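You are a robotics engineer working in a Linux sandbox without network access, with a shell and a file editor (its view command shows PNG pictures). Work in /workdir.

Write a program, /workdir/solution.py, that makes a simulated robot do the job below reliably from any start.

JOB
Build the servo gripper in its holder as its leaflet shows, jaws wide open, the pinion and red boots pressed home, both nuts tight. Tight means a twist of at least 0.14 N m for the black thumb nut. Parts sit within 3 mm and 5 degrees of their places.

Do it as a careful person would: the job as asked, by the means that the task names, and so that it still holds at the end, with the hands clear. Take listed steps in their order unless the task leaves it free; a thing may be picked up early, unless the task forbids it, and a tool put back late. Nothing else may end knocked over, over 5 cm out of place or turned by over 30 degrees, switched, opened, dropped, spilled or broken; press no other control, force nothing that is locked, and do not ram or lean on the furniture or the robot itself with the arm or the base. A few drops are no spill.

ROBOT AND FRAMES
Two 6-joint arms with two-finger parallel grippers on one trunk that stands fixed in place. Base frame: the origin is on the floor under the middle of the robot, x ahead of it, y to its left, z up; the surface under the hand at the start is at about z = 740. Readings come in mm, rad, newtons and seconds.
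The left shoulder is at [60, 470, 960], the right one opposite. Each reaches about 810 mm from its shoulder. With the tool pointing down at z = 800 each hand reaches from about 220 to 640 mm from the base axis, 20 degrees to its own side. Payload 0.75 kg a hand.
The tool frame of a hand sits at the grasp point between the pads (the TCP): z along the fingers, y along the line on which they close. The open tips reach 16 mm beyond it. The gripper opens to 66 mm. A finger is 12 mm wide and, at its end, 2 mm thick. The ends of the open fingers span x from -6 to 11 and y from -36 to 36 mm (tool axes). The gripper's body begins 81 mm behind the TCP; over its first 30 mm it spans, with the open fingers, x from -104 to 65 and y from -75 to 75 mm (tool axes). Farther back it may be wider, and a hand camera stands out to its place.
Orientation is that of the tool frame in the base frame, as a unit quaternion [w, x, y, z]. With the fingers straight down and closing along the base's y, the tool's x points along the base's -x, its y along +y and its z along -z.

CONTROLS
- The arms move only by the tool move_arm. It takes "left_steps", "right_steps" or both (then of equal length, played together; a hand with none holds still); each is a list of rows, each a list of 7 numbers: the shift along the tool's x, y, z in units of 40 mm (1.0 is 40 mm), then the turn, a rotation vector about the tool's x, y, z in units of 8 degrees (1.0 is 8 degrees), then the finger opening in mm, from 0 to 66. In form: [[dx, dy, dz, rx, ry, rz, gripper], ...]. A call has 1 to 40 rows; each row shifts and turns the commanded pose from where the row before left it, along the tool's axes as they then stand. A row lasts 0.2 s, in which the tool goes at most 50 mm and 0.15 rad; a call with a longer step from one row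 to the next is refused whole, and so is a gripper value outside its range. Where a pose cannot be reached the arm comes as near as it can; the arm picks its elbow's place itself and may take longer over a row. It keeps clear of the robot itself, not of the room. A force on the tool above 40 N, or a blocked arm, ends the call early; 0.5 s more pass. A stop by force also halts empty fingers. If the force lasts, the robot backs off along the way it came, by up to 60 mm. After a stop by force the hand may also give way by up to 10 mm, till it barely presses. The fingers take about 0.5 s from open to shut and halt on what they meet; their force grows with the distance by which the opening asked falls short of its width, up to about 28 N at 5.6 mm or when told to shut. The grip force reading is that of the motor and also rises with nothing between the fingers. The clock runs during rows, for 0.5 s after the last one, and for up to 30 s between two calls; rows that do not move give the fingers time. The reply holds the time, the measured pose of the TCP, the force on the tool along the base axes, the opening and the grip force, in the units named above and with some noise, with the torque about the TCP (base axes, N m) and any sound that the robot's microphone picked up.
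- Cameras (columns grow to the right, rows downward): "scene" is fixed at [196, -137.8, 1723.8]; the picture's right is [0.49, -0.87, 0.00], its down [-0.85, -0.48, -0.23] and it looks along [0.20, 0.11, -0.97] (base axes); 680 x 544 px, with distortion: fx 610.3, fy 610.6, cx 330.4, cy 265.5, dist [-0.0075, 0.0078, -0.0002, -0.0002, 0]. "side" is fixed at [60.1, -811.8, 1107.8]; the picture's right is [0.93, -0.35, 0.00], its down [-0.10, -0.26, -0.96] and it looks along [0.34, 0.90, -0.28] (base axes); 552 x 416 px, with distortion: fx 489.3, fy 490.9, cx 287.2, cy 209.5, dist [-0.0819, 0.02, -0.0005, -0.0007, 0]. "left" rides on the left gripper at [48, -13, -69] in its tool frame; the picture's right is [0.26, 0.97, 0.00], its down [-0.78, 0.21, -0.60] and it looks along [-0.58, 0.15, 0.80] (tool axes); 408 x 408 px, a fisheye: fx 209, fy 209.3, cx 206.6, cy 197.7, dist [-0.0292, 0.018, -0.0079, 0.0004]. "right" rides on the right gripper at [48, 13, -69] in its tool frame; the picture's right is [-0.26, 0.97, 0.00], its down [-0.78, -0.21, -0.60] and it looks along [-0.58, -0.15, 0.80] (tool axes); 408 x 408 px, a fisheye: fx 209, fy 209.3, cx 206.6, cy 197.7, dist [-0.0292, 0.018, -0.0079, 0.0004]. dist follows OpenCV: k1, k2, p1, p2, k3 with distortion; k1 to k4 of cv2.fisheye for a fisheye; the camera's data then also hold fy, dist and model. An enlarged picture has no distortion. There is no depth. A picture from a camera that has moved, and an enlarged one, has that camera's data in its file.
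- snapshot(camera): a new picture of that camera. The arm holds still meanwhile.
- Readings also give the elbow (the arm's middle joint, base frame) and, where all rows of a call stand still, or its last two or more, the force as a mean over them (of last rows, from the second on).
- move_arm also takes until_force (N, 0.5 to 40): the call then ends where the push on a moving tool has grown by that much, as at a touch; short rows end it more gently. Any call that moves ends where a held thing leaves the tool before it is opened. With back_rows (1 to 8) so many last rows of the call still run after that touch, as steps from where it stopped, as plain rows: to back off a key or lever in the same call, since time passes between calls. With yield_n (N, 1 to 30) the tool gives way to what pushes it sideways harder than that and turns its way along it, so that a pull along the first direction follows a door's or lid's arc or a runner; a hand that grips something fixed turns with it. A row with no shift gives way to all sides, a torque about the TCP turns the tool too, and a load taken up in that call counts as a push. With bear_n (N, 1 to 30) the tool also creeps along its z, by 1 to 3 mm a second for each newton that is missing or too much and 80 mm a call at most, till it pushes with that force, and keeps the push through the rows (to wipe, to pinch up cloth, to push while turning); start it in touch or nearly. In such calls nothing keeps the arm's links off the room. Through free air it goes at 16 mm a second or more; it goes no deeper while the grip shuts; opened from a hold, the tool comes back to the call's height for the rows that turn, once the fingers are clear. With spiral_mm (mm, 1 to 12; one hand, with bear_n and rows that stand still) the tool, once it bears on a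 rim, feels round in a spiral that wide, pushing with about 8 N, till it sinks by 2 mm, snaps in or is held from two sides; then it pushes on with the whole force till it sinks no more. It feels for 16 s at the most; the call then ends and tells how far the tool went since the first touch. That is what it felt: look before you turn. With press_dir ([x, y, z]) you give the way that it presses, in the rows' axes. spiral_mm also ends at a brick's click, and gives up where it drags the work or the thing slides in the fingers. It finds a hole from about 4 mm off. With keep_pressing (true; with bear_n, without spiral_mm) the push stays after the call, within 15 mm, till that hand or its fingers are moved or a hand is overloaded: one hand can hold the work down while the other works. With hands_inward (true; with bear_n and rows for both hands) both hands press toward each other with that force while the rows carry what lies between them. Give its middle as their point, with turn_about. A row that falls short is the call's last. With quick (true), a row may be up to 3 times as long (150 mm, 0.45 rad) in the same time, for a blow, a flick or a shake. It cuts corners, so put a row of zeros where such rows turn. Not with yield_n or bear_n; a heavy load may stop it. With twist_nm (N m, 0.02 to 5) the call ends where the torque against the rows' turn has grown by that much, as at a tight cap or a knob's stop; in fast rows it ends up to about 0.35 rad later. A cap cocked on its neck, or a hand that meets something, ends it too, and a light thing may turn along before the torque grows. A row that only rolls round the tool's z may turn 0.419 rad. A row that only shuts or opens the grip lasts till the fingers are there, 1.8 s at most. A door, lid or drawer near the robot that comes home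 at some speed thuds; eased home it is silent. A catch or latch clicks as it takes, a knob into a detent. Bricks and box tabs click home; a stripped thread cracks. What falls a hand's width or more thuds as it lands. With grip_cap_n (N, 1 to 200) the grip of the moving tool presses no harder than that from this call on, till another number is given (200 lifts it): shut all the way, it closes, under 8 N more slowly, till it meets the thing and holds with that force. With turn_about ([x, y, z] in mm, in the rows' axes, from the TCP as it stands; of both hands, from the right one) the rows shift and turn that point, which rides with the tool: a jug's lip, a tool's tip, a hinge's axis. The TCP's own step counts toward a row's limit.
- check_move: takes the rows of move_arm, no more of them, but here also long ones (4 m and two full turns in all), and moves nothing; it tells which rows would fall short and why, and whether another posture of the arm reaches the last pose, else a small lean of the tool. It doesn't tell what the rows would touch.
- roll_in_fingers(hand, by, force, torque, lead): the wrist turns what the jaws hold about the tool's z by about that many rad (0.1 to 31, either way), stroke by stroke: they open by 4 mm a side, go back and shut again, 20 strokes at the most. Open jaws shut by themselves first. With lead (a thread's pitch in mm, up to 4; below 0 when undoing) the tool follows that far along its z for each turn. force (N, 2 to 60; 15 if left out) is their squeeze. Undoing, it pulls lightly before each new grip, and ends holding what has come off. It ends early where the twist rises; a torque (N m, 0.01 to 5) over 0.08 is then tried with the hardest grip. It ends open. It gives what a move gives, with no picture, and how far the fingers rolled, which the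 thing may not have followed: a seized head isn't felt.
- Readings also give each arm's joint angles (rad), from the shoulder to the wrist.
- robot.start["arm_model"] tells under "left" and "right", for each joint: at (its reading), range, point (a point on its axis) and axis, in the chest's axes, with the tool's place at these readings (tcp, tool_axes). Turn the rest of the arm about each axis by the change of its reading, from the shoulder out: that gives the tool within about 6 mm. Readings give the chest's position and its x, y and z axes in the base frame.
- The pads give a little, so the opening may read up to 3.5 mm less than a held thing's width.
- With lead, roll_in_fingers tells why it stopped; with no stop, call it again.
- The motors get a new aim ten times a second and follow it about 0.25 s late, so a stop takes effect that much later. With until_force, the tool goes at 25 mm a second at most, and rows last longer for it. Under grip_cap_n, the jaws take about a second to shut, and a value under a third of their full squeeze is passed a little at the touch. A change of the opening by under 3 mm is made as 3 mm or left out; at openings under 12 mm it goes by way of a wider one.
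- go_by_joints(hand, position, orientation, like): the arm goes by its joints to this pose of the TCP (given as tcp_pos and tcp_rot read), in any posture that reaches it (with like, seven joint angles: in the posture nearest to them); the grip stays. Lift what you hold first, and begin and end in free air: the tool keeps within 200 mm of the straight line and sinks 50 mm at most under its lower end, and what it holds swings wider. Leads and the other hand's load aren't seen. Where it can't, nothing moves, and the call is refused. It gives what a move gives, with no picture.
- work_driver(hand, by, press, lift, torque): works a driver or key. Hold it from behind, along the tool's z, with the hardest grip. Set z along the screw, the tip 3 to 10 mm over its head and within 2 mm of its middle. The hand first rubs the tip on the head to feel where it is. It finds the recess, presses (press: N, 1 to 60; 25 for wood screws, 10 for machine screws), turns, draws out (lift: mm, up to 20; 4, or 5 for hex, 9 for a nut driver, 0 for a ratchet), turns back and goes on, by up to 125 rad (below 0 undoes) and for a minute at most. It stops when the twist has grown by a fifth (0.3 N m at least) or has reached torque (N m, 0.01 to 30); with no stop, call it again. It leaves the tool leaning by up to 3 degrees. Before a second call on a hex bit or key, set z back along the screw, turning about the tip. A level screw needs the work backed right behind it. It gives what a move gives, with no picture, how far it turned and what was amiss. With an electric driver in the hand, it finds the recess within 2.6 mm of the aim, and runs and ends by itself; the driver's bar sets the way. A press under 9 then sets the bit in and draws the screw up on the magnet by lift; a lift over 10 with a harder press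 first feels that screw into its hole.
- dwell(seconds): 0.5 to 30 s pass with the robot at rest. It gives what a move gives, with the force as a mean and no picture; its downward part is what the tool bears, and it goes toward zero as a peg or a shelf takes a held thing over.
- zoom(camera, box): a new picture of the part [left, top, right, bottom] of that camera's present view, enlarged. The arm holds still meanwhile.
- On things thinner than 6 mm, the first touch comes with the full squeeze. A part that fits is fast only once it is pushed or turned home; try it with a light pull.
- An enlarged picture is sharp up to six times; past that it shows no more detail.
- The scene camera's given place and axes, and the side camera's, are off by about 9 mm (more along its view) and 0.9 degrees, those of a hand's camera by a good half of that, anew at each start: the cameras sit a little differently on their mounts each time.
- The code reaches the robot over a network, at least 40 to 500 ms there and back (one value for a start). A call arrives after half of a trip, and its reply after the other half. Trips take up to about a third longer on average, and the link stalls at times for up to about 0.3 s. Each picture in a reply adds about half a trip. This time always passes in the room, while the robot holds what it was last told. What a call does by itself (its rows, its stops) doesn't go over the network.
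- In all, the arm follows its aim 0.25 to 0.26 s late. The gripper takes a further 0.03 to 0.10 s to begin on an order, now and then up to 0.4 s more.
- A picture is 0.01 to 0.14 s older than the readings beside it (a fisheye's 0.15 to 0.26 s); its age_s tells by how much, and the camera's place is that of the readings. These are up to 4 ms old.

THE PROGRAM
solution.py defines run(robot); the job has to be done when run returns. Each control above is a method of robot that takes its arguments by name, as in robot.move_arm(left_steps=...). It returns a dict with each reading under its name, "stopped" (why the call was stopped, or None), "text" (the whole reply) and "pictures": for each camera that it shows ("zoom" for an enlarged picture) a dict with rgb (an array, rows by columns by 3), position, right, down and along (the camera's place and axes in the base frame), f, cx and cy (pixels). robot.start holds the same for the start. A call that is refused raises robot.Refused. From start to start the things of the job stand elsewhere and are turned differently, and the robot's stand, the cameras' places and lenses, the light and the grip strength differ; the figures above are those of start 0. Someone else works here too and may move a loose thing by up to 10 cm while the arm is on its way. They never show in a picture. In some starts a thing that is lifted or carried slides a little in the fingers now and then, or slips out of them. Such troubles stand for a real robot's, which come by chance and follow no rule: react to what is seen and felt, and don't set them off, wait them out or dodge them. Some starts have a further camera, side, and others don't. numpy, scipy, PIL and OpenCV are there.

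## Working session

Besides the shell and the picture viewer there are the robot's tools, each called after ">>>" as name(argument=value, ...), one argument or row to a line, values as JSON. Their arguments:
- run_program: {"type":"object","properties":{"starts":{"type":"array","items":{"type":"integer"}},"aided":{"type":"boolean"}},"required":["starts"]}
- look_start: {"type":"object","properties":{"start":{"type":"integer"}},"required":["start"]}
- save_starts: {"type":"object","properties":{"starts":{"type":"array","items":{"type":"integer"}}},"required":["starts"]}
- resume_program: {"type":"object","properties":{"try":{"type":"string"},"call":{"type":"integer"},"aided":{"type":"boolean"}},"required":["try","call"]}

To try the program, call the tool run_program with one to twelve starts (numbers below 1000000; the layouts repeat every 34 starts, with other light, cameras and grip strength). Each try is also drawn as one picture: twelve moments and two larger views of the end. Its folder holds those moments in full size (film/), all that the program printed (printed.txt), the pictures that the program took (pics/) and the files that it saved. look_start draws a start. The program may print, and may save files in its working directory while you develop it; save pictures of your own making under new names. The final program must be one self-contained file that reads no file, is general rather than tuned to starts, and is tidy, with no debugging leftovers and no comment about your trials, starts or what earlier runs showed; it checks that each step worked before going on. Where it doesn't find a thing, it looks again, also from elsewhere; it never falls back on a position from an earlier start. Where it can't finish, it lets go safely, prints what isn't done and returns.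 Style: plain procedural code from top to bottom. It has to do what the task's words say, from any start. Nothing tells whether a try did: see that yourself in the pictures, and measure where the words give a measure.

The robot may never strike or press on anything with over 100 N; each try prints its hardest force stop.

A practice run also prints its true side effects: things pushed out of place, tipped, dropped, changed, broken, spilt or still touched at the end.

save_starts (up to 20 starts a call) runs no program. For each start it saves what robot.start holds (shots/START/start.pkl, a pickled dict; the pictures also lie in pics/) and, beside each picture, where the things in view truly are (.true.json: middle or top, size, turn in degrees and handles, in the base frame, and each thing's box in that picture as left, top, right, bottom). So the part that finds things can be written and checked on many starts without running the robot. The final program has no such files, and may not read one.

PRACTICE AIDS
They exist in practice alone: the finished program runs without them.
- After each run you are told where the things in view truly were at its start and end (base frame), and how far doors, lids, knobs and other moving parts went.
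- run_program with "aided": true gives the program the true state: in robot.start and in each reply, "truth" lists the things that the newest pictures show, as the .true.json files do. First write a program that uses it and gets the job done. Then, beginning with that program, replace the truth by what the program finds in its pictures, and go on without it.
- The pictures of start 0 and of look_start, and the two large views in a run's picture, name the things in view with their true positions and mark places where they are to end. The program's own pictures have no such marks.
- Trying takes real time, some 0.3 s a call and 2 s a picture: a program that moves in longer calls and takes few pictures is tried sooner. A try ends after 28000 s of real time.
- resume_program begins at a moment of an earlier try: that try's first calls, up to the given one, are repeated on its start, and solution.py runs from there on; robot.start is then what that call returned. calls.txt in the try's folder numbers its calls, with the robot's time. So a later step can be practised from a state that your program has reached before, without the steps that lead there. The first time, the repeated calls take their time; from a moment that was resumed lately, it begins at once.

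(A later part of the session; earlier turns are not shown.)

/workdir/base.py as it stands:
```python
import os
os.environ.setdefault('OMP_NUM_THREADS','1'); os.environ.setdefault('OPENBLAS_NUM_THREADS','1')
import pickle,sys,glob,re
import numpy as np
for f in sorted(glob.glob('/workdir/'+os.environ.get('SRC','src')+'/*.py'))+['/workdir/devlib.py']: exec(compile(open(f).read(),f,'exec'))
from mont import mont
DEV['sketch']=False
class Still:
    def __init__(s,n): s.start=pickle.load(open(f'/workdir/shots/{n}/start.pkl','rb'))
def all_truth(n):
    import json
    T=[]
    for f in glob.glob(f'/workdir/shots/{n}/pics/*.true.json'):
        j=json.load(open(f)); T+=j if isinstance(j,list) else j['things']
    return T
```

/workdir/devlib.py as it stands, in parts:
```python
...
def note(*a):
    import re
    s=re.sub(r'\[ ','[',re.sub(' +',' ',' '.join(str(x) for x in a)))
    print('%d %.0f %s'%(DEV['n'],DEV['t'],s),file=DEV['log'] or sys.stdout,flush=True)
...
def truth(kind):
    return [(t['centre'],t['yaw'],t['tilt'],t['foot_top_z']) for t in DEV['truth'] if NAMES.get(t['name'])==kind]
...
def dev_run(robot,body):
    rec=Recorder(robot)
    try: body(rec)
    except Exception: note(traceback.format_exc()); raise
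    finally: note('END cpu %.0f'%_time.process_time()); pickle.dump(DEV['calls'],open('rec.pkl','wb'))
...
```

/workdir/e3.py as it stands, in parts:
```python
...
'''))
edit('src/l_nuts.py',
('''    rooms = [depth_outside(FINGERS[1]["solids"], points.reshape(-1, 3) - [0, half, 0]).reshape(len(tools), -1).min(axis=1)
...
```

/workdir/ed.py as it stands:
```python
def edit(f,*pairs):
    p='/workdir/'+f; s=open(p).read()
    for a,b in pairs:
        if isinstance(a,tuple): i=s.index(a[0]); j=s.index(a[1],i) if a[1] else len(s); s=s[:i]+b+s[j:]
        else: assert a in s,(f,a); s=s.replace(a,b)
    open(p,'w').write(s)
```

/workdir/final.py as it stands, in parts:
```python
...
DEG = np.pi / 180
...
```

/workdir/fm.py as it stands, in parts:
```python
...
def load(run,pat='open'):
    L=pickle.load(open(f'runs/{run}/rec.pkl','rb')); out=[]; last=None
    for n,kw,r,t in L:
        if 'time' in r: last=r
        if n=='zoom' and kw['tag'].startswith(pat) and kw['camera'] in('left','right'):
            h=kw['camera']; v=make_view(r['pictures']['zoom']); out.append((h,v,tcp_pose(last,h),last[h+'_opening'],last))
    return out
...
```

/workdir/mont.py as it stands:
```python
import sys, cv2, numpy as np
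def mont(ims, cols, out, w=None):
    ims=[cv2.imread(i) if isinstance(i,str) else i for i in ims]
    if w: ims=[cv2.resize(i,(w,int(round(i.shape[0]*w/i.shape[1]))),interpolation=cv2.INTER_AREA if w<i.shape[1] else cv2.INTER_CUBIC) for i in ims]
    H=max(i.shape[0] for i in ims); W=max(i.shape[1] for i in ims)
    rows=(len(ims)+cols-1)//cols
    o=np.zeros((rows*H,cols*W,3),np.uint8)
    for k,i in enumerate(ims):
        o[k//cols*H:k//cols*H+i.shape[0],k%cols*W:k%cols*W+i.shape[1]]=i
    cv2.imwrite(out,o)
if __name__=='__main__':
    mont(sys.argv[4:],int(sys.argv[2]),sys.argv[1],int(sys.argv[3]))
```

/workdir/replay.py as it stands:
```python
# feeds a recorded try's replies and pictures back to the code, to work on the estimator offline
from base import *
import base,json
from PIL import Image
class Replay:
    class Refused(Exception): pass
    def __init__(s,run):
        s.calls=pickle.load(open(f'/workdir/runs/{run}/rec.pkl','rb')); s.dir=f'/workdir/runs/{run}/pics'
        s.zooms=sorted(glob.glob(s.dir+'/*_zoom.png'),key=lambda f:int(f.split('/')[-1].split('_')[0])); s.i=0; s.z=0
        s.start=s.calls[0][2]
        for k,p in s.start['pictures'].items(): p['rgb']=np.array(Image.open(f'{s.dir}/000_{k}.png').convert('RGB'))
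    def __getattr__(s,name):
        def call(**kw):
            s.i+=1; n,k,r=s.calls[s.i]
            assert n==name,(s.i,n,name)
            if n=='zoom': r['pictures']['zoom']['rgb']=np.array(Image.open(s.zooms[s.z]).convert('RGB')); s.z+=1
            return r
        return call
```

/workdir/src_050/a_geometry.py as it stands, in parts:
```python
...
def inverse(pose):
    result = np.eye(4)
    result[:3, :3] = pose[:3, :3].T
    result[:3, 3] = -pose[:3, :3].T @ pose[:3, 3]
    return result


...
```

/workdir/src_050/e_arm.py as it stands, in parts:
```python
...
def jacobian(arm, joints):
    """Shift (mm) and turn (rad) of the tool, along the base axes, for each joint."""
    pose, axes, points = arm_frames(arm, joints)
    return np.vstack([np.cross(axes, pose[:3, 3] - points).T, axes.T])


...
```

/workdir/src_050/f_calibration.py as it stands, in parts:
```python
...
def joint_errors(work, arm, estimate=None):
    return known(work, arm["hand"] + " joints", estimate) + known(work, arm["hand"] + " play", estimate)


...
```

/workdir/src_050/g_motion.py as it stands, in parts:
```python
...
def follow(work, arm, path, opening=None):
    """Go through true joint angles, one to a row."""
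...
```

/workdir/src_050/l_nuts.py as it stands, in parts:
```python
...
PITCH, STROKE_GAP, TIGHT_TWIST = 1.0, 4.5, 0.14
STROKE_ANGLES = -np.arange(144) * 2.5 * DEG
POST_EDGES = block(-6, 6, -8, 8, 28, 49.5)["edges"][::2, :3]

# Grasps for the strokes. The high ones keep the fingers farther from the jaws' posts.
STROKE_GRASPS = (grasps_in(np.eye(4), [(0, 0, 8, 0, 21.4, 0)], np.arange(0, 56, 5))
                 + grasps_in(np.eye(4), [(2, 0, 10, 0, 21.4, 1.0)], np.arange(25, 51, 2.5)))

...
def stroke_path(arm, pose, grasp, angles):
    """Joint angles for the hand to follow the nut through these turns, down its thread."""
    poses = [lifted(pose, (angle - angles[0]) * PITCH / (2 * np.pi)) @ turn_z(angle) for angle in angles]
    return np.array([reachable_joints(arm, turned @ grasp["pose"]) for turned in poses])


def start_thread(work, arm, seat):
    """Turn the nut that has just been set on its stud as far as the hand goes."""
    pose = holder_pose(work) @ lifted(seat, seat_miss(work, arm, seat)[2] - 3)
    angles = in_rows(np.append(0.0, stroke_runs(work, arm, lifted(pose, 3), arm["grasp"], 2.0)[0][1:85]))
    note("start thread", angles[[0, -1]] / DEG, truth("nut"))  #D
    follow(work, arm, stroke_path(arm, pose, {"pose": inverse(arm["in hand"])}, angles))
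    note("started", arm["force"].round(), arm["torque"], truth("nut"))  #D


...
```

```bash
cd /workdir && cat devlib.py | head -90
```

```text
# development helpers, exec'd into the program's namespace
import pickle,os,json,sys,traceback,time as _time
DEV={'log':None,'t':0,'n':0,'calls':[],'truth':[],'sk':0,'sketch':True}
UNKNOWNS['side']=slice(55,55)
_known=known
def known(work,name,estimate=None): return np.zeros(6) if name=='side' else _known(work,name,estimate)
np.set_printoptions(suppress=True,linewidth=200,precision=2)
NAMES={'gripper housing':'holder','guide plate':'plate','gripper cover':'cover','gripper servo':'servo','rack jaw':'rack','pinion':'pinion','black thumb nut':'nut','finger boot':'boot'}
def note(*a):
    import re
    s=re.sub(r'\[ ','[',re.sub(' +',' ',' '.join(str(x) for x in a)))
    print('%d %.0f %s'%(DEV['n'],DEV['t'],s),file=DEV['log'] or sys.stdout,flush=True)
def six(T):
    x=to_six(T); x[3:]/=DEG; return x.round(1)
def describe(g):
    T=g['pose']; return 'at %s z %s x %s'%(apply(T,TIP).round(),T[:3,2].round(2),T[:3,0].round(2))
def true_pose(n,ce,yaw):
    T=shift(ce[0],ce[1],740)@turn_z(yaw*DEG)
    if n=='rack': T=T@shift(25.5,-6.4,0)
    if n=='boot': T=T@shift(0,0,9.4)@turn_y(-np.pi/2)@shift(0,0,-12)
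    return T
def draw(view,bodies,screens=(),scale=1,col=(255,255,0),im=None):
    if im is None: im=cv2.resize((255*(view['rgb'][...,::-1]/255)**.7).astype(np.uint8),None,fx=scale,fy=scale,interpolation=cv2.INTER_CUBIC)
    e=seen_edges(view,bodies,screens,most=1000) if bodies else []
    if len(e):
        px,n=edge_pixels(view,e)
        for u in px: cv2.circle(im,tuple(int(x) for x in np.round(((u+.5)*scale-.5)*16)),9,col,-1,cv2.LINE_AA,4)
    return im
def sketch(view,tag,bodies=(),screens=()):
    if not DEV['sketch']: return
    os.makedirs('dbg',exist_ok=True); im=draw(view,bodies,screens,1.25); DEV['sk']+=1
    cv2.putText(im,'%d %s'%(DEV['n'],tag),(3,14),0,.5,(255,255,255),1); cv2.imwrite('dbg/%04d_%03d_%s.jpg'%(DEV['n'],DEV['sk']%1000,tag.replace(' ','_')),im)
def truth(kind):
    return [(t['centre'],t['yaw'],t['tilt'],t['foot_top_z']) for t in DEV['truth'] if NAMES.get(t['name'])==kind]
def peek(work,tag,point=None,size=45):
    """pictures for my own eyes"""
    p=apply(holder_pose(work),[0,0,65]) if point is None else point
    for cam in('side',):
        if cam in work['lenses']: sketch(take_view(work,cam,p+size*np.vstack([np.eye(3),-np.eye(3)]),0),'peek '+tag)
class Recorder:
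    def __init__(s,robot): s.r=robot; s.start=robot.start; s.Refused=robot.Refused; DEV['truth']=robot.start.get('truth',[]); DEV['log']=open('log.txt','w'); DEV['calls'].append(('start',{},s.slim(robot.start)))
    def slim(s,r): return dict(r,pictures={k:{a:b for a,b in p.items() if a!='rgb'} for k,p in (r.get('pictures') or {}).items()})
    def __getattr__(s,name):
        def call(**kw):
            r=getattr(s.r,name)(**kw); DEV['n']+=1; DEV['t']=r.get('time',DEV['t']); DEV['truth']=r.get('truth',DEV['truth'])
            DEV['calls'].append((name,kw,s.slim(r))); DEV['last']=r
            extra=[l for l in r['text'].split('\n') if not l.startswith(('stops so far','left_','right_','chest','time','left joints','right joints'))] if 'time' in r else []
            if extra: note('TEXT',' / '.join(extra)[:260])
            return r
        return call
def checkpoint(work,tag):
    note('CHECKPOINT',tag,'cpu %.0f'%_time.process_time()); work['time']=DEV['t']; pickle.dump({k:v for k,v in work.items() if k!='robot'},open('state_%d.pkl'%DEV['n'],'wb'))
def dev_run(robot,body):
    rec=Recorder(robot)
    try: body(rec)
    except Exception: note(traceback.format_exc()); raise
    finally: note('END cpu %.0f'%_time.process_time()); pickle.dump(DEV['calls'],open('rec.pkl','wb'))
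def survey_truth(work,T):
    t=[t for t in T if t['name']=='gripper housing'][0]
    work['estimate'][:4]=[*t['centre'][:2],740,t['yaw']*DEG]; work['doubt'][:4,:4]=np.diag([16,16,4,.0005])
    seen=set()
    for t in T:
        k=NAMES.get(t['name']); key=(k,tuple(t['centre']))
        if k and k!='holder' and key not in seen: seen.add(key); work['parts'].append(dict(kind=k,state='loose',failed=[],pose=true_pose(k,t['centre'],t['yaw'])))
    hx,hy=work['estimate'][:2]
    a=np.array([[hx+168,y,740] for y in(hy-260,hy+260)]+[[hx+256,y,z] for y in(hy-260,hy+260) for z in(740,1010)])
    work['fixtures']=[(make_shape([{'corners':a,'edges':segment(a[0],a[1])}]),np.eye(4))]

def check_survey(work,T):
    for p in work['parts']:
        if p['state']!='loose': continue
        if p['pose'] is None: note('SURVEY',p['kind'],'MISSING'); continue
        c=[true_pose(p['kind'],t['centre'],t['yaw']) for t in T if NAMES.get(t['name'])==p['kind']]
        if not c: continue
        m=centre_of(p['kind']); t=min(c,key=lambda t:np.linalg.norm(apply(t,m)-apply(p['pose'],m)))
        note('SURVEY',p['kind'],(apply(p['pose'],m)-apply(t,m)).round(1),round(wrap(yaw_of(p['pose']@inverse(t)),2*np.pi/(1 if p['kind']=='boot' else SYMMETRY[p['kind']]))/DEG,1))

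def resumed(robot,folder,n):
    work=pickle.load(open('/workdir/runs/%s/state_%d.pkl'%(folder,n),'rb')); work['robot']=robot; DEV['n']=n; work.setdefault('heard','')
    for a in work['arms'].values(): take_readings(a,robot.start)
    return work
def begin(robot):
    """fresh start, or the checkpoint whose readings match"""
    import glob
    DEV['sketch']=True
    if robot.start['time']>0.5:
        for f in sorted(glob.glob('/workdir/runs/*/state_*.pkl'),reverse=True):
            w=pickle.load(open(f,'rb'))
            if all(np.abs(np.delete(robot.start[h+'_joint angles'],2)-w['arms'][h]['joints']).max()<.05 for h in HANDS) and f.split('/')[-2].split('_')[1]==os.getcwd().split('_')[-1] and abs(w.get('time',robot.start['time'])-robot.start['time'])<3:
                note('RESUMED',f); return resumed(robot,f.split('/')[-2],int(f.split('_')[-1][:-4]))
```

```bash
cd /workdir && cat > t103.py <<'E'
# compare the reckoned slack with what the force reading gives
from replay import *
import base,io
run=sys.argv[1]
R=Replay(run)
rows=[]
_send=base.send
def send2(work,arm,commands,openings,**o):
    try: return _send(work,arm,commands,openings,**o)
    finally:
        w=np.concatenate([arm['force'],arm['torque']*1000])
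        m=-jacobian(arm,arm['joints']).T@w/STIFFNESS
        rows.append((R.i,arm['bound'],arm['joints'].copy(),arm['slack'].copy(),m,sys._getframe(1).f_code.co_name,sys._getframe(2).f_code.co_name))
base.send=send2
class Stop(Exception): pass
def body(robot):
    base.run(robot)
os.makedirs('/tmp/rp'+run,exist_ok=True); os.chdir('/tmp/rp'+run)
R.calls=R.calls[:int(sys.argv[2])]
try: dev_run(R,body)
except Exception as e: print('ended',repr(e)[:100],R.i)
pickle.dump(rows,open('/workdir/v/slack_%s.pkl'%run,'wb'))
E
(time python3 t103.py 050_start357 545) 2>&1 | tail -5 & (python3 t103.py 050_start350 2000) 2>&1 | tail -3; wait
```

```text
ended IndexError('list index out of range') 545

real	1m20.903s
user	1m18.215s
sys	0m1.136s
The gripper is built.
```

```bash
cd /workdir && cat > t104.py <<'E'
import pickle,sys,numpy as np
np.set_printoptions(precision=1,suppress=True,linewidth=200)
for run in sys.argv[1:]:
    rows=pickle.load(open('v/slack_%s.pkl'%run,'rb'))
    B=[r for r in rows if r[1]]; F=[r for r in rows if not r[1]]
    for name,S in (('bound',B),('free',F)):
        d=np.array([r[3]-r[4] for r in S])*1000
        print(run,name,len(S),'median',np.median(d,0),'p5',np.percentile(d,5,0),'p95',np.percentile(d,95,0),'max',np.abs(d).max(0))
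    for r in rows:
        if (run.endswith('357') and 525<r[0]<540) or np.abs(r[3]-r[4])[:3].max()>0.025: print(r[0],r[1],r[5],r[6],'elbow %.2f'%r[2][2],r[3]*1000,r[4]*1000)
E
python3 t104.py 050_start357 050_start350
```

```text
050_start357 bound 142 median [ 1.8 14.1  3.9 -0.3 15.8 -2. ] p5 [-18.5 -19.4 -24.7  -7.2 -47.4 -14.3] p95 [21.2 29.4 31.9  5.7 61.9  7.2] max [33.7 37.1 76.9 13.7 78.2 19.7]
050_start357 free 230 median [1.2 6.9 1.5 0.3 0.2 1. ] p5 [-17.8 -14.8 -16.9  -5.5 -40.4  -9.2] p95 [14.4 22.7 20.5  5.7 54.1  8.3] max [31.8 27.6 29.8 10.8 68.3 16.7]
27 False follow travel elbow 0.56 [ 2.   0.2  6.   1.3 -4.  -3. ] [  5.7 -11.  -20.3  -1.5 -57.5  -4.2]
75 False follow travel elbow 0.65 [-1.9  8.2 -0.9  3.   2.7  1.2] [ 24.8  -0.6  -9.4   0.8 -38.4  -0.2]
83 True follow swing_by elbow 0.64 [  1.4  10.7  20.   -4.3 -12.8   7.5] [ 27.7  -5.4 -14.    0.3 -45.    2.7]
84 True follow swing_by elbow 0.64 [ 1.8 19.2  3.9 -3.8 -1.8  2. ] [ 26.2  -7.5 -15.8  -1.2 -46.5  -0.4]
88 True follow nudge elbow 0.66 [  2.1  24.7 -18.9   4.8  11.9 -14. ] [ -7.8   9.4  13.6   5.1  31.6 -11.3]
90 True rub slide_down elbow 0.66 [ -1.3  13.6   2.    1.6   2.7 -12.1] [ 27.  -11.5 -13.4  -2.  -27.5 -11.1]
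93 True set_grip let_go elbow 0.66 [-0.1 -0.  -0.1  1.4  0.9  1.1] [-27.    2.9  12.8   0.6  44.7   3.8]
95 False follow glide elbow 0.65 [ 1.  -4.2 -6.   3.   1.  -3. ] [-28.3  -6.    8.3  -3.6  45.8   5.4]
124 True follow swing_by elbow 0.98 [  0.2  27.2 -19.7   1.2  14.4   3.3] [ 7.3 10.  13.1 -0.9 21.2 -0.4]
125 True follow swing_by elbow 0.99 [  0.4  23.7 -14.5  -0.2  12.7  -0.2] [ 8.7  6.5 12.5 -0.3 25.2 -1.6]
243 False follow travel elbow 0.73 [  2.  -16.5   6.    3.   -4.    3. ] [-0.9 11.1  7.9  2.5  6.3 -1.5]
366 False follow nudge elbow 0.57 [ 2.  15.2 -4.1 -2.1 -2.1  3. ] [ 12.5 -11.  -19.6  -2.7 -56.3  -0.5]
371 False follow tighten elbow 0.65 [ 2.  16.3 -6.  -2.8  4.   3. ] [ 18.9  -9.7 -19.3  -3.7 -53.5  -3.3]
373 True follow feel_stroke elbow 0.67 [ -0.6  21.9 -14.4  -4.7   8.7   0.2] [-12.4  -7.7 -17.5   5.6 -49.4   1.2]
376 True set_grip grip elbow 0.64 [ 0.9  9.9  8.5 -3.9 -4.9  3.1] [ 15.3  -7.7 -18.3  -0.4 -53.7   1.4]
377 True follow feel_stroke elbow 0.67 [ -1.   20.8 -12.5  -3.    8.3  -7. ] [-19.6  -5.7 -18.1   2.3 -56.4   0.3]
380 True set_grip grip elbow 0.65 [ -0.3   9.1   8.7   5.5 -10.   -9.5] [ 17.4  -8.  -18.1  -4.2 -51.6  -5.1]
381 True follow feel_stroke elbow 0.64 [ -2.5   8.2  14.3   6.8 -10.7 -19. ] [-14.7  -4.3 -16.6   1.1 -54.7  -1.8]
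384 True set_grip grip elbow 0.61 [  1.   -1.8  30.7  -3.1 -22.5   4.5] [ 15.7  -9.  -18.8  -1.5 -54.   -2.3]
386 True set_grip tighten elbow 0.65 [-3.4  6.4 12.5  1.8 -9.1 -5.1] [-21.1  -9.  -18.7   2.  -52.3   1.7]
388 True set_grip grip elbow 0.64 [-0.2 12.6 -2.7  5.8  4.7 -2.5] [-18.6  22.4  24.5   5.4  47.3  -1.5]
389 True follow feel_stroke elbow 0.67 [ -1.5  22.9 -15.4  -1.9   9.9  -6.1] [-13.   -2.2 -15.7   2.3 -53.9  -1.7]
392 True set_grip grip elbow 0.63 [  0.6   0.5  29.   -1.2 -22.3   0.8] [ 20.3  -8.2 -17.6  -1.  -50.1  -4. ]
393 True follow feel_stroke elbow 0.64 [ -1.1   7.4  14.2   1.7 -10.1 -11.2] [-16.1  -6.7 -17.8   3.1 -54.    2.5]
394 True set_grip tighten elbow 0.63 [ -0.9   1.2  22.1   2.3 -14.1 -10.5] [-23.4  -6.9 -17.8  -0.5 -54.    1.3]
398 True set_grip tighten elbow 0.64 [-0.6  1.1 18.1 -4.5 -6.5  1.2] [-21.9  -9.1 -20.    2.  -57.6   3.6]
401 False follow nudge elbow 0.63 [-1.1  8.3 -6.   3.   4.  -3. ] [-7.5 26.  23.8  8.2 37.4 -7.1]
403 False follow nudge elbow 0.62 [ -2.  -16.3   0.4   0.6  -4.   -2.5] [-27.1   2.8  17.1  -5.1  61.7   0.5]
404 True set_grip grip elbow 0.63 [ -1.8  -9.2 -14.4   0.5   8.4   1.3] [-21.4  11.6  24.4   4.6  70.    3.8]
405 True follow feel_stroke elbow 0.68 [  0.5  24.  -18.1   1.8   8.5   4.4] [-17.5  -5.6 -16.5   2.5 -49.4   0.3]
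412 True follow feel_stroke elbow 0.66 [ -2.7  17.4  -6.1   2.1   4.7 -11.7] [-15.3 -12.  -21.4   4.  -56.3  -2.7]
420 True set_grip grip elbow 0.63 [ 1.1 12.2  6.3 -3.6 -6.2  3.3] [ 21.3  -8.3 -19.5   0.7 -58.4   1.6]
423 False follow tighten elbow 0.67 [ 2.  16.5 -6.  -3.   4.   3. ] [ 32.1  -6.4 -17.    3.7 -51.7   0.9]
433 True set_grip grip elbow 0.64 [ 1.5 10.8  7.7 -4.6 -5.7  6. ] [ 16.1  -9.8 -19.8  -1.3 -55.7   0.6]
437 True follow feel_stroke elbow 0.70 [  0.7  31.3 -35.6  -8.8  26.4  -0.6] [-25.   -5.8 -17.3  -1.2 -51.8  -2.6]
438 True set_grip tighten elbow 0.68 [  0.6  22.7 -22.2 -10.5  16.2   6.3] [-20.7  -8.6 -19.    2.4 -52.7   3.9]
445 True set_grip tighten elbow 0.65 [-1.7  9.2  5.6 -4.9 -2.2 -2.8] [-10.6  -9.7 -19.6   6.4 -53.3   1.6]
450 True set_grip grip elbow 0.64 [  2.  -15.   -5.9   0.8   0.7  -0.1] [-31.7  11.1  23.4  -2.1  67.4   3.5]
455 True set_grip tighten elbow 0.67 [ 2.1 13.  -3.1 -3.5  2.7  2.7] [-24.   -7.9 -18.4   0.1 -52.8   5. ]
464 True follow feel_stroke elbow 0.68 [ -2.1  22.9 -23.1   5.   13.8  -6.9] [-16.8  -8.6 -18.6   4.3 -50.6   2.5]
465 True set_grip tighten elbow 0.68 [ -2.1  22.3 -21.6   4.7   9.8  -6.1] [-14.   -6.  -13.7   1.6 -37.8   3. ]
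471 True follow feel_stroke elbow 0.68 [ -1.5  25.6 -21.2   0.4  15.6  -7.7] [-18.   -6.5 -18.1   2.6 -53.7   2.9]
478 True follow feel_stroke elbow 0.69 [ -4.3  28.  -27.6  -1.1  23.7 -13.3] [-22.   -5.3 -16.2  -1.4 -48.  -12.8]
479 True set_grip tighten elbow 0.69 [ -2.6  22.9 -22.   -4.7  15.4   3.1] [-17.3  -6.5 -16.4   1.7 -46.6   0.4]
485 True set_grip grip elbow 0.64 [-0.5  6.7 13.1  3.7 -8.8  0.8] [ 24.4  -5.  -14.    1.5 -42.7   2. ]
486 True follow feel_stroke elbow 0.93 [ -4.  -19.6  14.9  15.   -6.5 -39.6] [-15.3   6.7  23.9   1.3  58.  -19.9]
526 False follow take_aim elbow 1.07 [ 2.  10.3  1.8  3.  -1.  -3. ] [-0.5  1.   1.  -1.4  0.3 -3.7]
527 False follow take_aim elbow 1.07 [ 1.6 10.5  1.3 -2.1 -0.9 -0.5] [  3.2  -1.2  -7.8   0.4 -16.3   7. ]
528 False follow take_aim elbow 1.07 [ 1.8 10.4  1.5 -3.  -4.   3. ] [  5.4  -3.2 -12.7  -4.5 -29.9 -13.7]
529 True follow swing_by elbow 1.06 [  0.8  16.4   5.   11.4  -1.  -14.5] [  4.   10.2  -2.3  -0.8 -18.8  -9.6]
530 True follow swing_by elbow 1.06 [-0.1 23.3  5.5  3.8 -0.5 -2.8] [ -4.5  15.1   0.1  -1.1 -16.1  -2.4]
534 True follow start_thread elbow 0.31 [ -1.7 -18.3  74.6   1.3 -32.5  20.2] [  2.6   6.2  -2.3   2.9 -32.3   0.6]
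535 True ease_off let_go elbow 0.26 [  7.8  -4.4  47.2   0.1 -21.2  17.8] [ 20.   -0.7  -6.    6.  -35.1   3.8]
536 True set_grip let_go elbow 0.29 [  8.   -0.7  21.5  -2.  -12.2  11.7] [-11.6  -4.    2.1  -7.4  25.8   2.8]
537 False follow nudge elbow 0.22 [  2.  -16.5   6.    3.   -4.    3. ] [ -0.4 -10.6  -4.6  -7.8   8.1  -2.3]
538 False follow glide elbow 0.64 [ 1.3 -8.6 -6.   3.   4.  -1. ] [-30.5   6.2  21.3  -1.2  71.6   0.3]
050_start350 bound 264 median [ 2.1  9.2  1.5 -0.1  9.1 -3.1] p5 [-12.3 -24.4 -29.3  -9.6 -66.7 -14. ] p95 [18.8 25.8 30.4  6.9 56.8  7.6] max [33.  40.1 47.  15.3 82.2 23.9]
050_start350 free 426 median [-0.4  3.2 -0.3  0.6 -2.5  0.5] p5 [-16.3 -18.6 -20.8  -5.2 -60.6  -8.6] p95 [13.  22.1 21.4  5.7 57.9  7.6] max [35.4 29.  30.  13.9 75.3 14.3]
67 False follow glide elbow 0.83 [ -0.9 -16.5  -1.1  -0.9   4.    3. ] [30.1 -3.8 15.2  2.8 55.8  3.8]
133 False follow take_aim elbow 1.01 [-0.7  9.3  5.3 -0.3 -3.4 -1.8] [ 14.5  -8.6 -20.6  -1.6 -47.2   2.7]
155 True follow nudge elbow 1.02 [-0.2 21.6 -1.  -5.6 -8.7  8.5] [ 11.6  -6.2 -19.2  -4.9 -47.3  -5.2]
186 False follow nudge elbow 0.96 [ 2.  10.9  4.7 -0.6 -4.   3. ] [-11.4  -8.5 -20.5   3.2 -46.4   0.5]
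196 True follow swing_by elbow 0.96 [-1.2 18.3  2.4  2.2  2.   0.3] [ -9.   -6.9 -19.6   1.6 -46.8  -0.5]
284 False follow take_aim elbow 0.94 [-0.5 11.3  5.4 -1.1 -4.   0.1] [-25.1  -7.1 -21.2   2.  -51.2  -3. ]
343 False follow take_aim elbow 1.02 [ 0.5 -8.1 -3.6  1.9  4.   0.6] [12.6  4.5 21.8 -1.9 55.  -7. ]
367 False follow travel elbow 0.98 [ -0.6 -16.5   6.    3.   -4.    0.9] [ 0.8 10.8  9.5 -2.7  9.8  2.4]
455 False follow nudge elbow 0.65 [ -0.2 -16.5   4.3   1.8  -2.1   3. ] [35.2  2.5 19.7  3.6 73.1  1.8]
466 True follow feel_stroke elbow 0.70 [  1.3  28.4 -26.2  -5.   21.9  -6.1] [-14.9  -6.8 -18.    5.2 -52.2  -0.9]
467 True set_grip tighten elbow 0.70 [  2.1  22.5 -17.9  -6.3  12.    5.9] [-15.7  -4.  -14.5  -0.9 -45.   -6. ]
468 False follow tighten elbow 0.68 [ 2.  16.5 -6.  -3.   4.   3. ] [ 14.   -9.4 -21.2  -4.6 -59.5  -0.7]
470 True follow feel_stroke elbow 0.70 [ -0.8  24.8 -18.1  -4.3  16.4  -3.1] [-17.   -5.4 -17.3   5.3 -52.9   6.3]
471 True set_grip tighten elbow 0.69 [ -0.9  21.4 -16.   -8.   15.9   7.2] [-10.8  -3.9 -12.3   3.9 -37.3   1.9]
484 False follow tighten elbow 0.69 [-0.3 16.5 -6.   3.   4.  -3. ] [ 11.2  -9.1 -20.2  -5.4 -55.8  -1.9]
485 True set_grip grip elbow 0.67 [ 3.   7.8 13.1 -6.6 -9.2  6.7] [ 16.8 -13.4 -23.7  -0.9 -61.3   2. ]
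486 True follow feel_stroke elbow 0.66 [  1.6   6.7  18.5  -2.2 -11.7  -5.5] [-19.8  -5.6 -18.5   4.3 -59.2   3.9]
488 False follow tighten elbow 0.67 [ 2.  12.5  4.6 -3.  -4.   3. ] [ 16.4  -9.6 -21.   -3.7 -59.1  -4.1]
495 True set_grip tighten elbow 0.66 [  2.9   1.8  19.5  -5.8 -10.4  -2.8] [-15.6  -7.7 -19.5   5.2 -57.9  -0.9]
500 False follow tighten elbow 0.65 [ 2.   3.6  6.  -3.  -4.   3. ] [ 10.5 -10.3 -21.4  -4.8 -59.7   0.6]
501 False follow nudge elbow 0.62 [ 2.  -0.7  6.  -0.6 -4.   3. ] [ 15.1 -10.1 -21.4  -4.8 -61.6  -4.4]
503 False follow nudge elbow 0.66 [-0.8  2.6 -6.   0.  -4.  -1.6] [-19.6   5.3  21.8   0.8  70.8   4.8]
505 False follow nudge elbow 0.66 [ 0.   9.8  3.7 -1.3 -4.   2.3] [ 18.8 -12.2 -22.4  -3.9 -59.4  -4.5]
508 True set_grip tighten elbow 0.67 [-0.5  6.7  6.8  1.  -7.3 -1.4] [-20.4 -10.5 -21.2   1.2 -58.4  -4. ]
512 False follow nudge elbow 0.65 [  1.  -16.4  -1.6   0.8   4.    1.1] [-18.1   8.   24.2   0.3  75.4   2.8]
513 True set_grip grip elbow 0.65 [  1.6 -15.2  -2.   -2.4  -1.1  -0.5] [-0.4 10.1 17.1  8.8 45.3  0.6]
514 True follow feel_stroke elbow 0.72 [ -0.8  37.6 -42.7  -2.7  31.    0.8] [-17.7  -2.5 -11.6   0.4 -35.2   5. ]
515 True set_grip tighten elbow 0.72 [ -0.2  35.8 -40.6  -7.2  25.1  11.1] [4.6 6.7 4.3 0.2 3.7 3.1]
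516 False follow tighten elbow 0.70 [ 2.  16.5 -6.  -3.   4.  -0.3] [ 18.6  -9.9 -21.1  -2.9 -57.3  -1.6]
517 False follow nudge elbow 0.72 [ 1.9 -3.5 -6.  -2.   4.  -2.8] [-25.8   5.4  23.   -3.   71.9  -0.6]
522 False follow tighten elbow 0.65 [ 2.   3.4  6.  -3.  -4.   3. ] [ 16.   -9.3 -19.5  -2.5 -55.6  -2.1]
536 True follow feel_stroke elbow 0.71 [ -1.3  28.2 -23.   -0.4  19.   -7.9] [-23.7  -5.7 -17.7   0.5 -53.5   0.6]
537 True set_grip tighten elbow 0.70 [  0.4  20.6 -14.2  -4.1   9.4  -0.4] [-21.1 -10.8 -22.4   6.  -60.7   1. ]
538 False follow tighten elbow 0.69 [ 2.  16.5 -6.  -2.7  4.   1.5] [ 20.8 -12.5 -23.9  -3.7 -62.8  -1.8]
539 True set_grip grip elbow 0.67 [ 1.8  9.4  9.3 -2.5 -8.5  3.2] [ 16.3 -10.  -20.3  -3.7 -53.9  -2.8]
543 True follow feel_stroke elbow 0.68 [-0.9 12.9  7.2 -0.1 -3.6 -4.6] [-23.   -6.8 -18.3   2.8 -54.3   5.8]
544 True set_grip tighten elbow 0.67 [-0.8  7.7 13.9 -0.2 -9.  -1.6] [-21.4  -7.9 -18.7   3.9 -54.5   2.1]
546 True set_grip grip elbow 0.67 [ 1.9 11.1  6.8 -5.1 -8.3  6.1] [ 14.8  -9.8 -20.9   0.3 -58.6   4.6]
550 True follow feel_stroke elbow 0.68 [ 2.1 12.5  6.9 -4.2 -5.9  1.6] [-16.6  -6.3 -18.9   6.2 -58.1   6.6]
551 True set_grip tighten elbow 0.67 [ 1.8  7.1 10.  -6.1 -6.7  1.7] [-24.6  -9.  -20.5   3.4 -59.    3. ]
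553 True set_grip grip elbow 0.65 [  1.1   3.7  21.5  -1.5 -17.2   2.1] [ 20.3 -10.1 -21.5  -2.2 -60.2  -4.3]
554 True follow feel_stroke elbow 0.95 [ -2.9 -22.1  22.4   4.6 -20.2  -1.3] [-12.7   5.6  20.    1.6  47.6   3.2]
557 True follow feel_stroke elbow 0.67 [  0.8   9.   15.2   3.2 -11.5  -4.1] [-15.8  -5.4 -19.6   4.7 -62.4  -1.8]
558 True set_grip tighten elbow 0.66 [  1.3  -0.1  26.5   1.3 -19.2  -4. ] [-31.7  -8.7 -20.5  -0.5 -60.2  -1.4]
559 False follow tighten elbow 0.67 [ 2.  10.8  4.5 -1.9 -3.1  3. ] [ 18.5  -9.1 -20.6  -3.  -58.6  -5.6]
560 True set_grip grip elbow 0.65 [ 1.7  7.9 13.5 -4.8 -7.8  6.2] [  9.4 -10.  -18.9  -1.2 -50.5   6.4]
564 True follow feel_stroke elbow 0.69 [ -1.5  18.7  -5.7  -2.1   7.4 -14.1] [-17.2  -7.2 -17.6   2.2 -50.8  -8.4]
565 True set_grip tighten elbow 0.68 [-0.9 12.4  2.  -5.1 -4.7  4.7] [-32.3  -8.9 -21.2   0.4 -61.6   2.8]
567 True set_grip grip elbow 0.65 [  0.8   1.5  22.4  -0.6 -17.8   3.5] [ 13.1  -9.5 -21.1  -5.  -60.2  -5. ]
568 True follow feel_stroke elbow 0.95 [ -1.6 -22.5  22.9   3.3 -14.8 -14.6] [-15.4   3.4  21.9  -0.6  55.8  -3.7]
573 True follow feel_stroke elbow 0.95 [  0.2 -22.1  22.1   0.9  -9.6  -8.6] [-6.   8.1 21.9  4.2 49.4  2.9]
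577 True set_grip grip elbow 0.68 [ 1.3 15.6 -5.2 -1.1  9.2 -0.5] [-11.1  23.3  21.5   7.   32.    4.5]
578 True follow feel_stroke elbow 0.95 [ -0.5 -23.8  25.4   3.  -14.2 -22.2] [-12.5   5.   21.3   2.3  52.1   1.6]
581 True follow feel_stroke elbow 0.70 [  3.3  21.9 -15.4  -4.8   9.6 -19. ] [-25.   -9.2 -20.3   0.8 -56.9 -15.7]
583 False follow tighten elbow 0.69 [ 2.  16.5 -6.  -3.   4.   1.6] [ 18.4 -10.6 -21.7  -3.9 -58.6  -7.4]
584 True set_grip grip elbow 0.68 [ 0.1  9.2  8.9  0.4 -7.9  1.1] [ 16.4  -4.9 -16.3   0.1 -49.9  -3.1]
591 False follow tighten elbow 0.67 [ 1.7  8.1  6.  -2.8 -4.   3. ] [ 15.2 -10.4 -21.2  -3.8 -58.2  -1.4]
664 True ease_off let_go elbow 0.50 [ 3.9 -2.5 14.1 -9.  -7.9 10.6] [ 35.4 -16.1 -20.7  -5.  -58.    6.1]
665 True set_grip let_go elbow 0.49 [  5.3  -2.2  28.6  -5.4 -11.9  12.1] [ 31.5  -4.9 -12.   -1.3 -45.8  -5. ]
667 False follow glide elbow 0.60 [ -1.9 -16.5   6.    3.   -4.    3. ] [-35.3  -1.9  12.4  -2.7  62.3   4.7]
674 False follow nudge elbow 0.72 [ 2.  12.   6.  -2.4 -4.   0.9] [ -1.5  -8.9 -21.3  -1.4 -60.2  -4.6]
681 True set_grip grip elbow 0.74 [ -1.3 -12.3  -7.6  -2.5   3.1   0.9] [-4.3 12.3 25.6 -2.9 65.2  0.8]
682 True follow feel_stroke elbow 0.83 [  0.1  -7.7 -10.1  -0.3   6.2  -4.8] [ 5.2 12.  28.  -0.  68.4 -3.8]
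683 True set_grip tighten elbow 0.83 [  0.6  -7.5 -10.5   3.3   8.   -0.1] [ 4.6  5.6 23.3 -1.2 65.6 -2.4]
684 False follow tighten elbow 0.83 [  1.5 -10.8  -6.   -0.6   4.    3. ] [ 4.   4.9 23.9 -1.8 69.2 -1.4]
685 True set_grip grip elbow 0.83 [ -1.8 -10.8  -4.6   1.4   4.1   3.2] [ 4.3 12.7 27.9  1.6 67.4  4.1]
686 True follow feel_stroke elbow 0.84 [ -3.1  -3.4 -14.2   1.1   8.   -6.8] [ 5.5 11.5 27.8  1.5 68.8 -1. ]
698 True follow feel_stroke elbow 0.81 [ -2.9 -16.9  11.5   1.3 -10.7 -14.5] [-2.8 11.  24.3 -2.8 59.6 -4. ]
699 True set_grip tighten elbow 0.83 [ -2.4 -15.5  -4.2   5.2   4.   -6.8] [-6.2  7.2 25.1 -5.  68.4 -3.1]
703 True set_grip grip elbow 0.84 [ -0.7 -11.9  -4.6   1.2   2.9  -0.9] [ 0.7  8.7 24.  -0.1 60.4  1.3]
704 True follow feel_stroke elbow 0.81 [ -2.1 -15.9   8.7   1.3  -7.1 -10.2] [-3.3 10.4 25.7 -2.4 65.7 -2.7]
707 False follow nudge elbow 0.83 [-2.  -9.9 -3.3  2.9  4.   2.5] [-5.1  5.5 24.7 -2.1 70.   2.1]
713 False follow tighten elbow 0.83 [-2.  -7.8 -4.3  2.8  4.   3. ] [ 0.3  3.3 21.1 -1.3 64.2  0.8]
715 True set_grip grip elbow 0.82 [-1.2 15.3  6.7  3.  -4.9  0.8] [  0.2  -7.2 -21.8   3.7 -57.8   4.4]
720 True set_grip grip elbow 0.84 [-1.4 16.2  1.2 -0.2 -7.   4.1] [ -3.8  -9.3 -20.6   1.8 -48.    0.4]
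722 True set_grip tighten elbow 0.83 [-1.3 -4.8 -4.1  0.8 -1.5 -8.4] [ 5.2  8.1 25.7  0.2 68.9 -5.9]
733 False follow feel_stroke elbow 0.78 [ 0.4 11.6  6.  -0.   3.  -3. ] [ -6.8 -11.9 -24.   -3.  -59.3  -4.7]
735 False follow feel_stroke elbow 0.79 [ 1.1 16.5 -6.   1.6  4.  -3. ] [ -0.9 -11.8 -19.5  -1.6 -42.5  -3.3]
736 False follow feel_stroke elbow 0.79 [ 1.3 -4.3 -2.3  0.1  4.  -3. ] [-2.4  7.  24.3 -1.6 68.8 -0.6]
738 False follow feel_stroke elbow 0.82 [  2.  -16.5  -1.4  -3.    2.2  -3. ] [ 2.3  5.7 24.1 -0.9 68.  -3.3]
740 True set_grip grip elbow 0.82 [-1.9 -9.7 -6.2 -3.6  5.   1.9] [ 9.  11.2 26.1  4.4 64.2  7.1]
741 True follow feel_stroke elbow 0.80 [  4.2  21.6 -12.4  -1.7   3.9  -9.2] [  0.7  -9.9 -22.7   4.7 -57.8  -2.9]
742 True follow feel_stroke elbow 0.77 [ 3.3 13.4  3.6 -6.7 -8.4 -5.8] [ -1.2 -11.2 -23.6  -2.  -58.5  -4.3]
745 True follow feel_stroke elbow 0.79 [  0.  -17.2  10.8  -3.4  -8.3  -4.5] [ 3.9 12.2 28.1 -0.9 70.6  1.2]
748 False follow tighten elbow 0.83 [ 0.3 -7.5 -6.  -3.   4.   3. ] [ 1.3  3.  20.1 -1.8 60.2  3. ]
749 True set_grip grip elbow 0.84 [ -2.  -11.8   0.1   2.5   2.7   1.2] [ 1.4 14.7 29.9 -0.  70.1  3. ]
750 True follow feel_stroke elbow 0.79 [  0.2  15.3   2.1   0.1  -7.3 -10. ] [ -3.5 -11.3 -23.9  -2.5 -58.6  -1.2]
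752 True follow feel_stroke elbow 0.77 [  0.   16.9  -3.4   1.7  -3.5 -14.6] [ -9.3 -11.8 -24.1  -4.4 -59.3  -3.1]
758 True set_grip grip elbow 0.83 [ -2.2 -11.3  -3.6   2.4   1.9   1.4] [-4.1 11.4 27.4 -1.1 67.8  5.9]
759 True follow feel_stroke elbow 0.80 [  0.6  18.4  -5.    1.3  -0.9 -13.1] [  0.9  -6.9 -21.1  -0.5 -56.5  -3. ]
760 True follow feel_stroke elbow 0.78 [  1.8  17.1  -3.1   3.   -2.3 -12.5] [ -7.1  -8.3 -21.   -4.2 -55.2  -2.5]
762 True follow feel_stroke elbow 0.79 [  0.2  -6.9  -8.3   4.5   5.6 -27. ] [  3.3   8.7  21.7  -2.3  56.6 -12.9]
765 False follow tighten elbow 0.83 [ -0.9 -13.1  -1.2   3.    0.   -3. ] [-1.3  6.6 24.8 -3.1 68.6 -2.2]
771 True set_grip grip elbow 0.82 [ -2.1 -12.   -1.9   2.1   1.5   1.9] [-0.2 12.  27.  -0.7 67.2  4.5]
772 True follow feel_stroke elbow 0.79 [  3.5  17.5  -3.7  -1.4  -2.2 -20.8] [  2.  -10.8 -21.4  -0.7 -50.5 -20. ]
787 False follow feel_stroke elbow 1.05 [ 0.  -9.5 -6.  -3.   4.   3. ] [-3.2  0.4 20.3 -1.  50.7  3.3]
789 False follow feel_stroke elbow 0.65 [-2.  13.7 -2.1  2.6  3.8 -3. ] [-28.7  -6.9 -19.1  -0.2 -59.8   2.9]
790 False follow tighten elbow 0.69 [ 1.4 16.5 -6.   2.9  4.   0.6] [ 20.  -10.4 -22.3  -3.6 -61.2  -5.1]
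791 True set_grip grip elbow 0.67 [  1.6   7.9  12.6  -3.8 -10.8   1.5] [ 18.3 -11.8 -21.8  -3.6 -56.5  -2.1]
792 True follow feel_stroke elbow 0.94 [  0.9 -20.4  23.    1.  -19.6 -26.6] [ -7.8   8.1  22.7   2.3  51.1 -15.9]
798 True set_grip grip elbow 0.63 [  0.7 -12.8   7.   -2.9   0.6   0.6] [-13.6  13.8  25.4   5.1  68.9  -1.3]
799 True follow feel_stroke elbow 0.99 [ -1.9   0.5 -21.7   3.7  18.9 -30.6] [ -9.8   7.3  23.9   1.7  54.8 -17.6]
801 False ease_off let_go elbow 0.99 [-0.2 -0.6 -6.   3.   4.  -2. ] [ 1.9  3.9 19.7  3.2 47.5 -3.8]
819 False follow nudge elbow 1.12 [ -1.3 -12.4  -6.   -1.1   4.    3. ] [30.1 -4.6 13.8  0.3 42.2  8.6]
834 False follow take_aim elbow 1.27 [  0.9 -16.5   4.1  -3.   -3.    0.8] [ 29.6 -12.2   4.4   1.7  28.5   5.5]
836 True follow swing_by elbow 1.27 [ 1.4 16.3  9.3  4.6 -3.8 -6.5] [-25.1   5.6  -7.6   4.4 -26.1   1.8]
849 True follow nudge elbow 1.29 [ -1.6 -15.8  10.    1.8  -4.1  -1.3] [26.  -7.9 10.5 -4.9 33.8  5.8]
870 True ease_off push_home elbow 0.83 [  1.9  -5.9  24.   -7.1 -19.    4. ] [ -9.   -9.6 -19.   -0.3 -44.1   1.5]
```

```bash
cd /workdir && cat > /tmp/e.py <<'E'
from ed import edit
edit('src/l_nuts.py',
('''STROKE_ANGLES = -np.arange(144) * 2.5 * DEG
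''','''STROKE_ANGLES = -np.arange(144) * 2.5 * DEG

# With its elbow straighter than this, the arm's least miss in reach lifts the hand, and the work with it.
BENT_ELBOW = 0.68

'''),
('''    """Turn the nut that has just been set on its stud as far as the hand goes."""''',
 '''    """Turn the nut that has just been set on its stud as far as the hand goes without stretching the arm."""'''),
('''    note("start thread", angles[[0, -1]] / DEG, truth("nut"))  #D
    follow(work, arm, stroke_path(arm, pose, {"pose": inverse(arm["in hand"])}, angles))
''','''    path = stroke_path(arm, pose, {"pose": inverse(arm["in hand"])}, angles)
    elbow = path[:, 2] - joint_errors(work, arm)[2]
    rows = np.cumprod(elbow > min(elbow[0], BENT_ELBOW) - 0.01).sum()
    note("start thread", angles[[0, rows - 1]] / DEG, "of", angles[-1] / DEG, truth("nut"))  #D
    follow(work, arm, path[:rows])
'''))
E
PYTHONPATH=. python3 /tmp/e.py && sed -n 1,16p src/l_nuts.py && cp dev_solution.py solution.py && python3 build.py && python3 lint.py; python3 -c "print([(s,s%34) for s in (357,395,397,399,402,391,383,385,387,376,378,381)])"
```

```text
# ---------------------------------------------------------------------------
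# Running a nut down. The studs lie too far off for a hand that points straight
# down, so the leaning hand swings about the stud's axis, stroke by stroke.
# ---------------------------------------------------------------------------

PITCH, STROKE_GAP, TIGHT_TWIST = 1.0, 4.5, 0.14
STROKE_ANGLES = -np.arange(144) * 2.5 * DEG

# With its elbow straighter than this, the arm's least miss in reach lifts the hand, and the work with it.
BENT_ELBOW = 0.68

POST_EDGES = block(-6, 6, -8, 8, 28, 49.5)["edges"][::2, :3]

# Grasps for the strokes. The high ones keep the fingers farther from the jaws' posts.
STROKE_GRASPS = (grasps_in(np.eye(4), [(0, 0, 8, 0, 21.4, 0)], np.arange(0, 56, 5))
                 + grasps_in(np.eye(4), [(2, 0, 10, 0, 21.4, 1.0)], np.arange(25, 51, 2.5)))
2864 lines; over 120: 0
unused top []
[(357, 17), (395, 21), (397, 23), (399, 25), (402, 28), (391, 17), (383, 9), (385, 11), (387, 13), (376, 2), (378, 4), (381, 7)]
```

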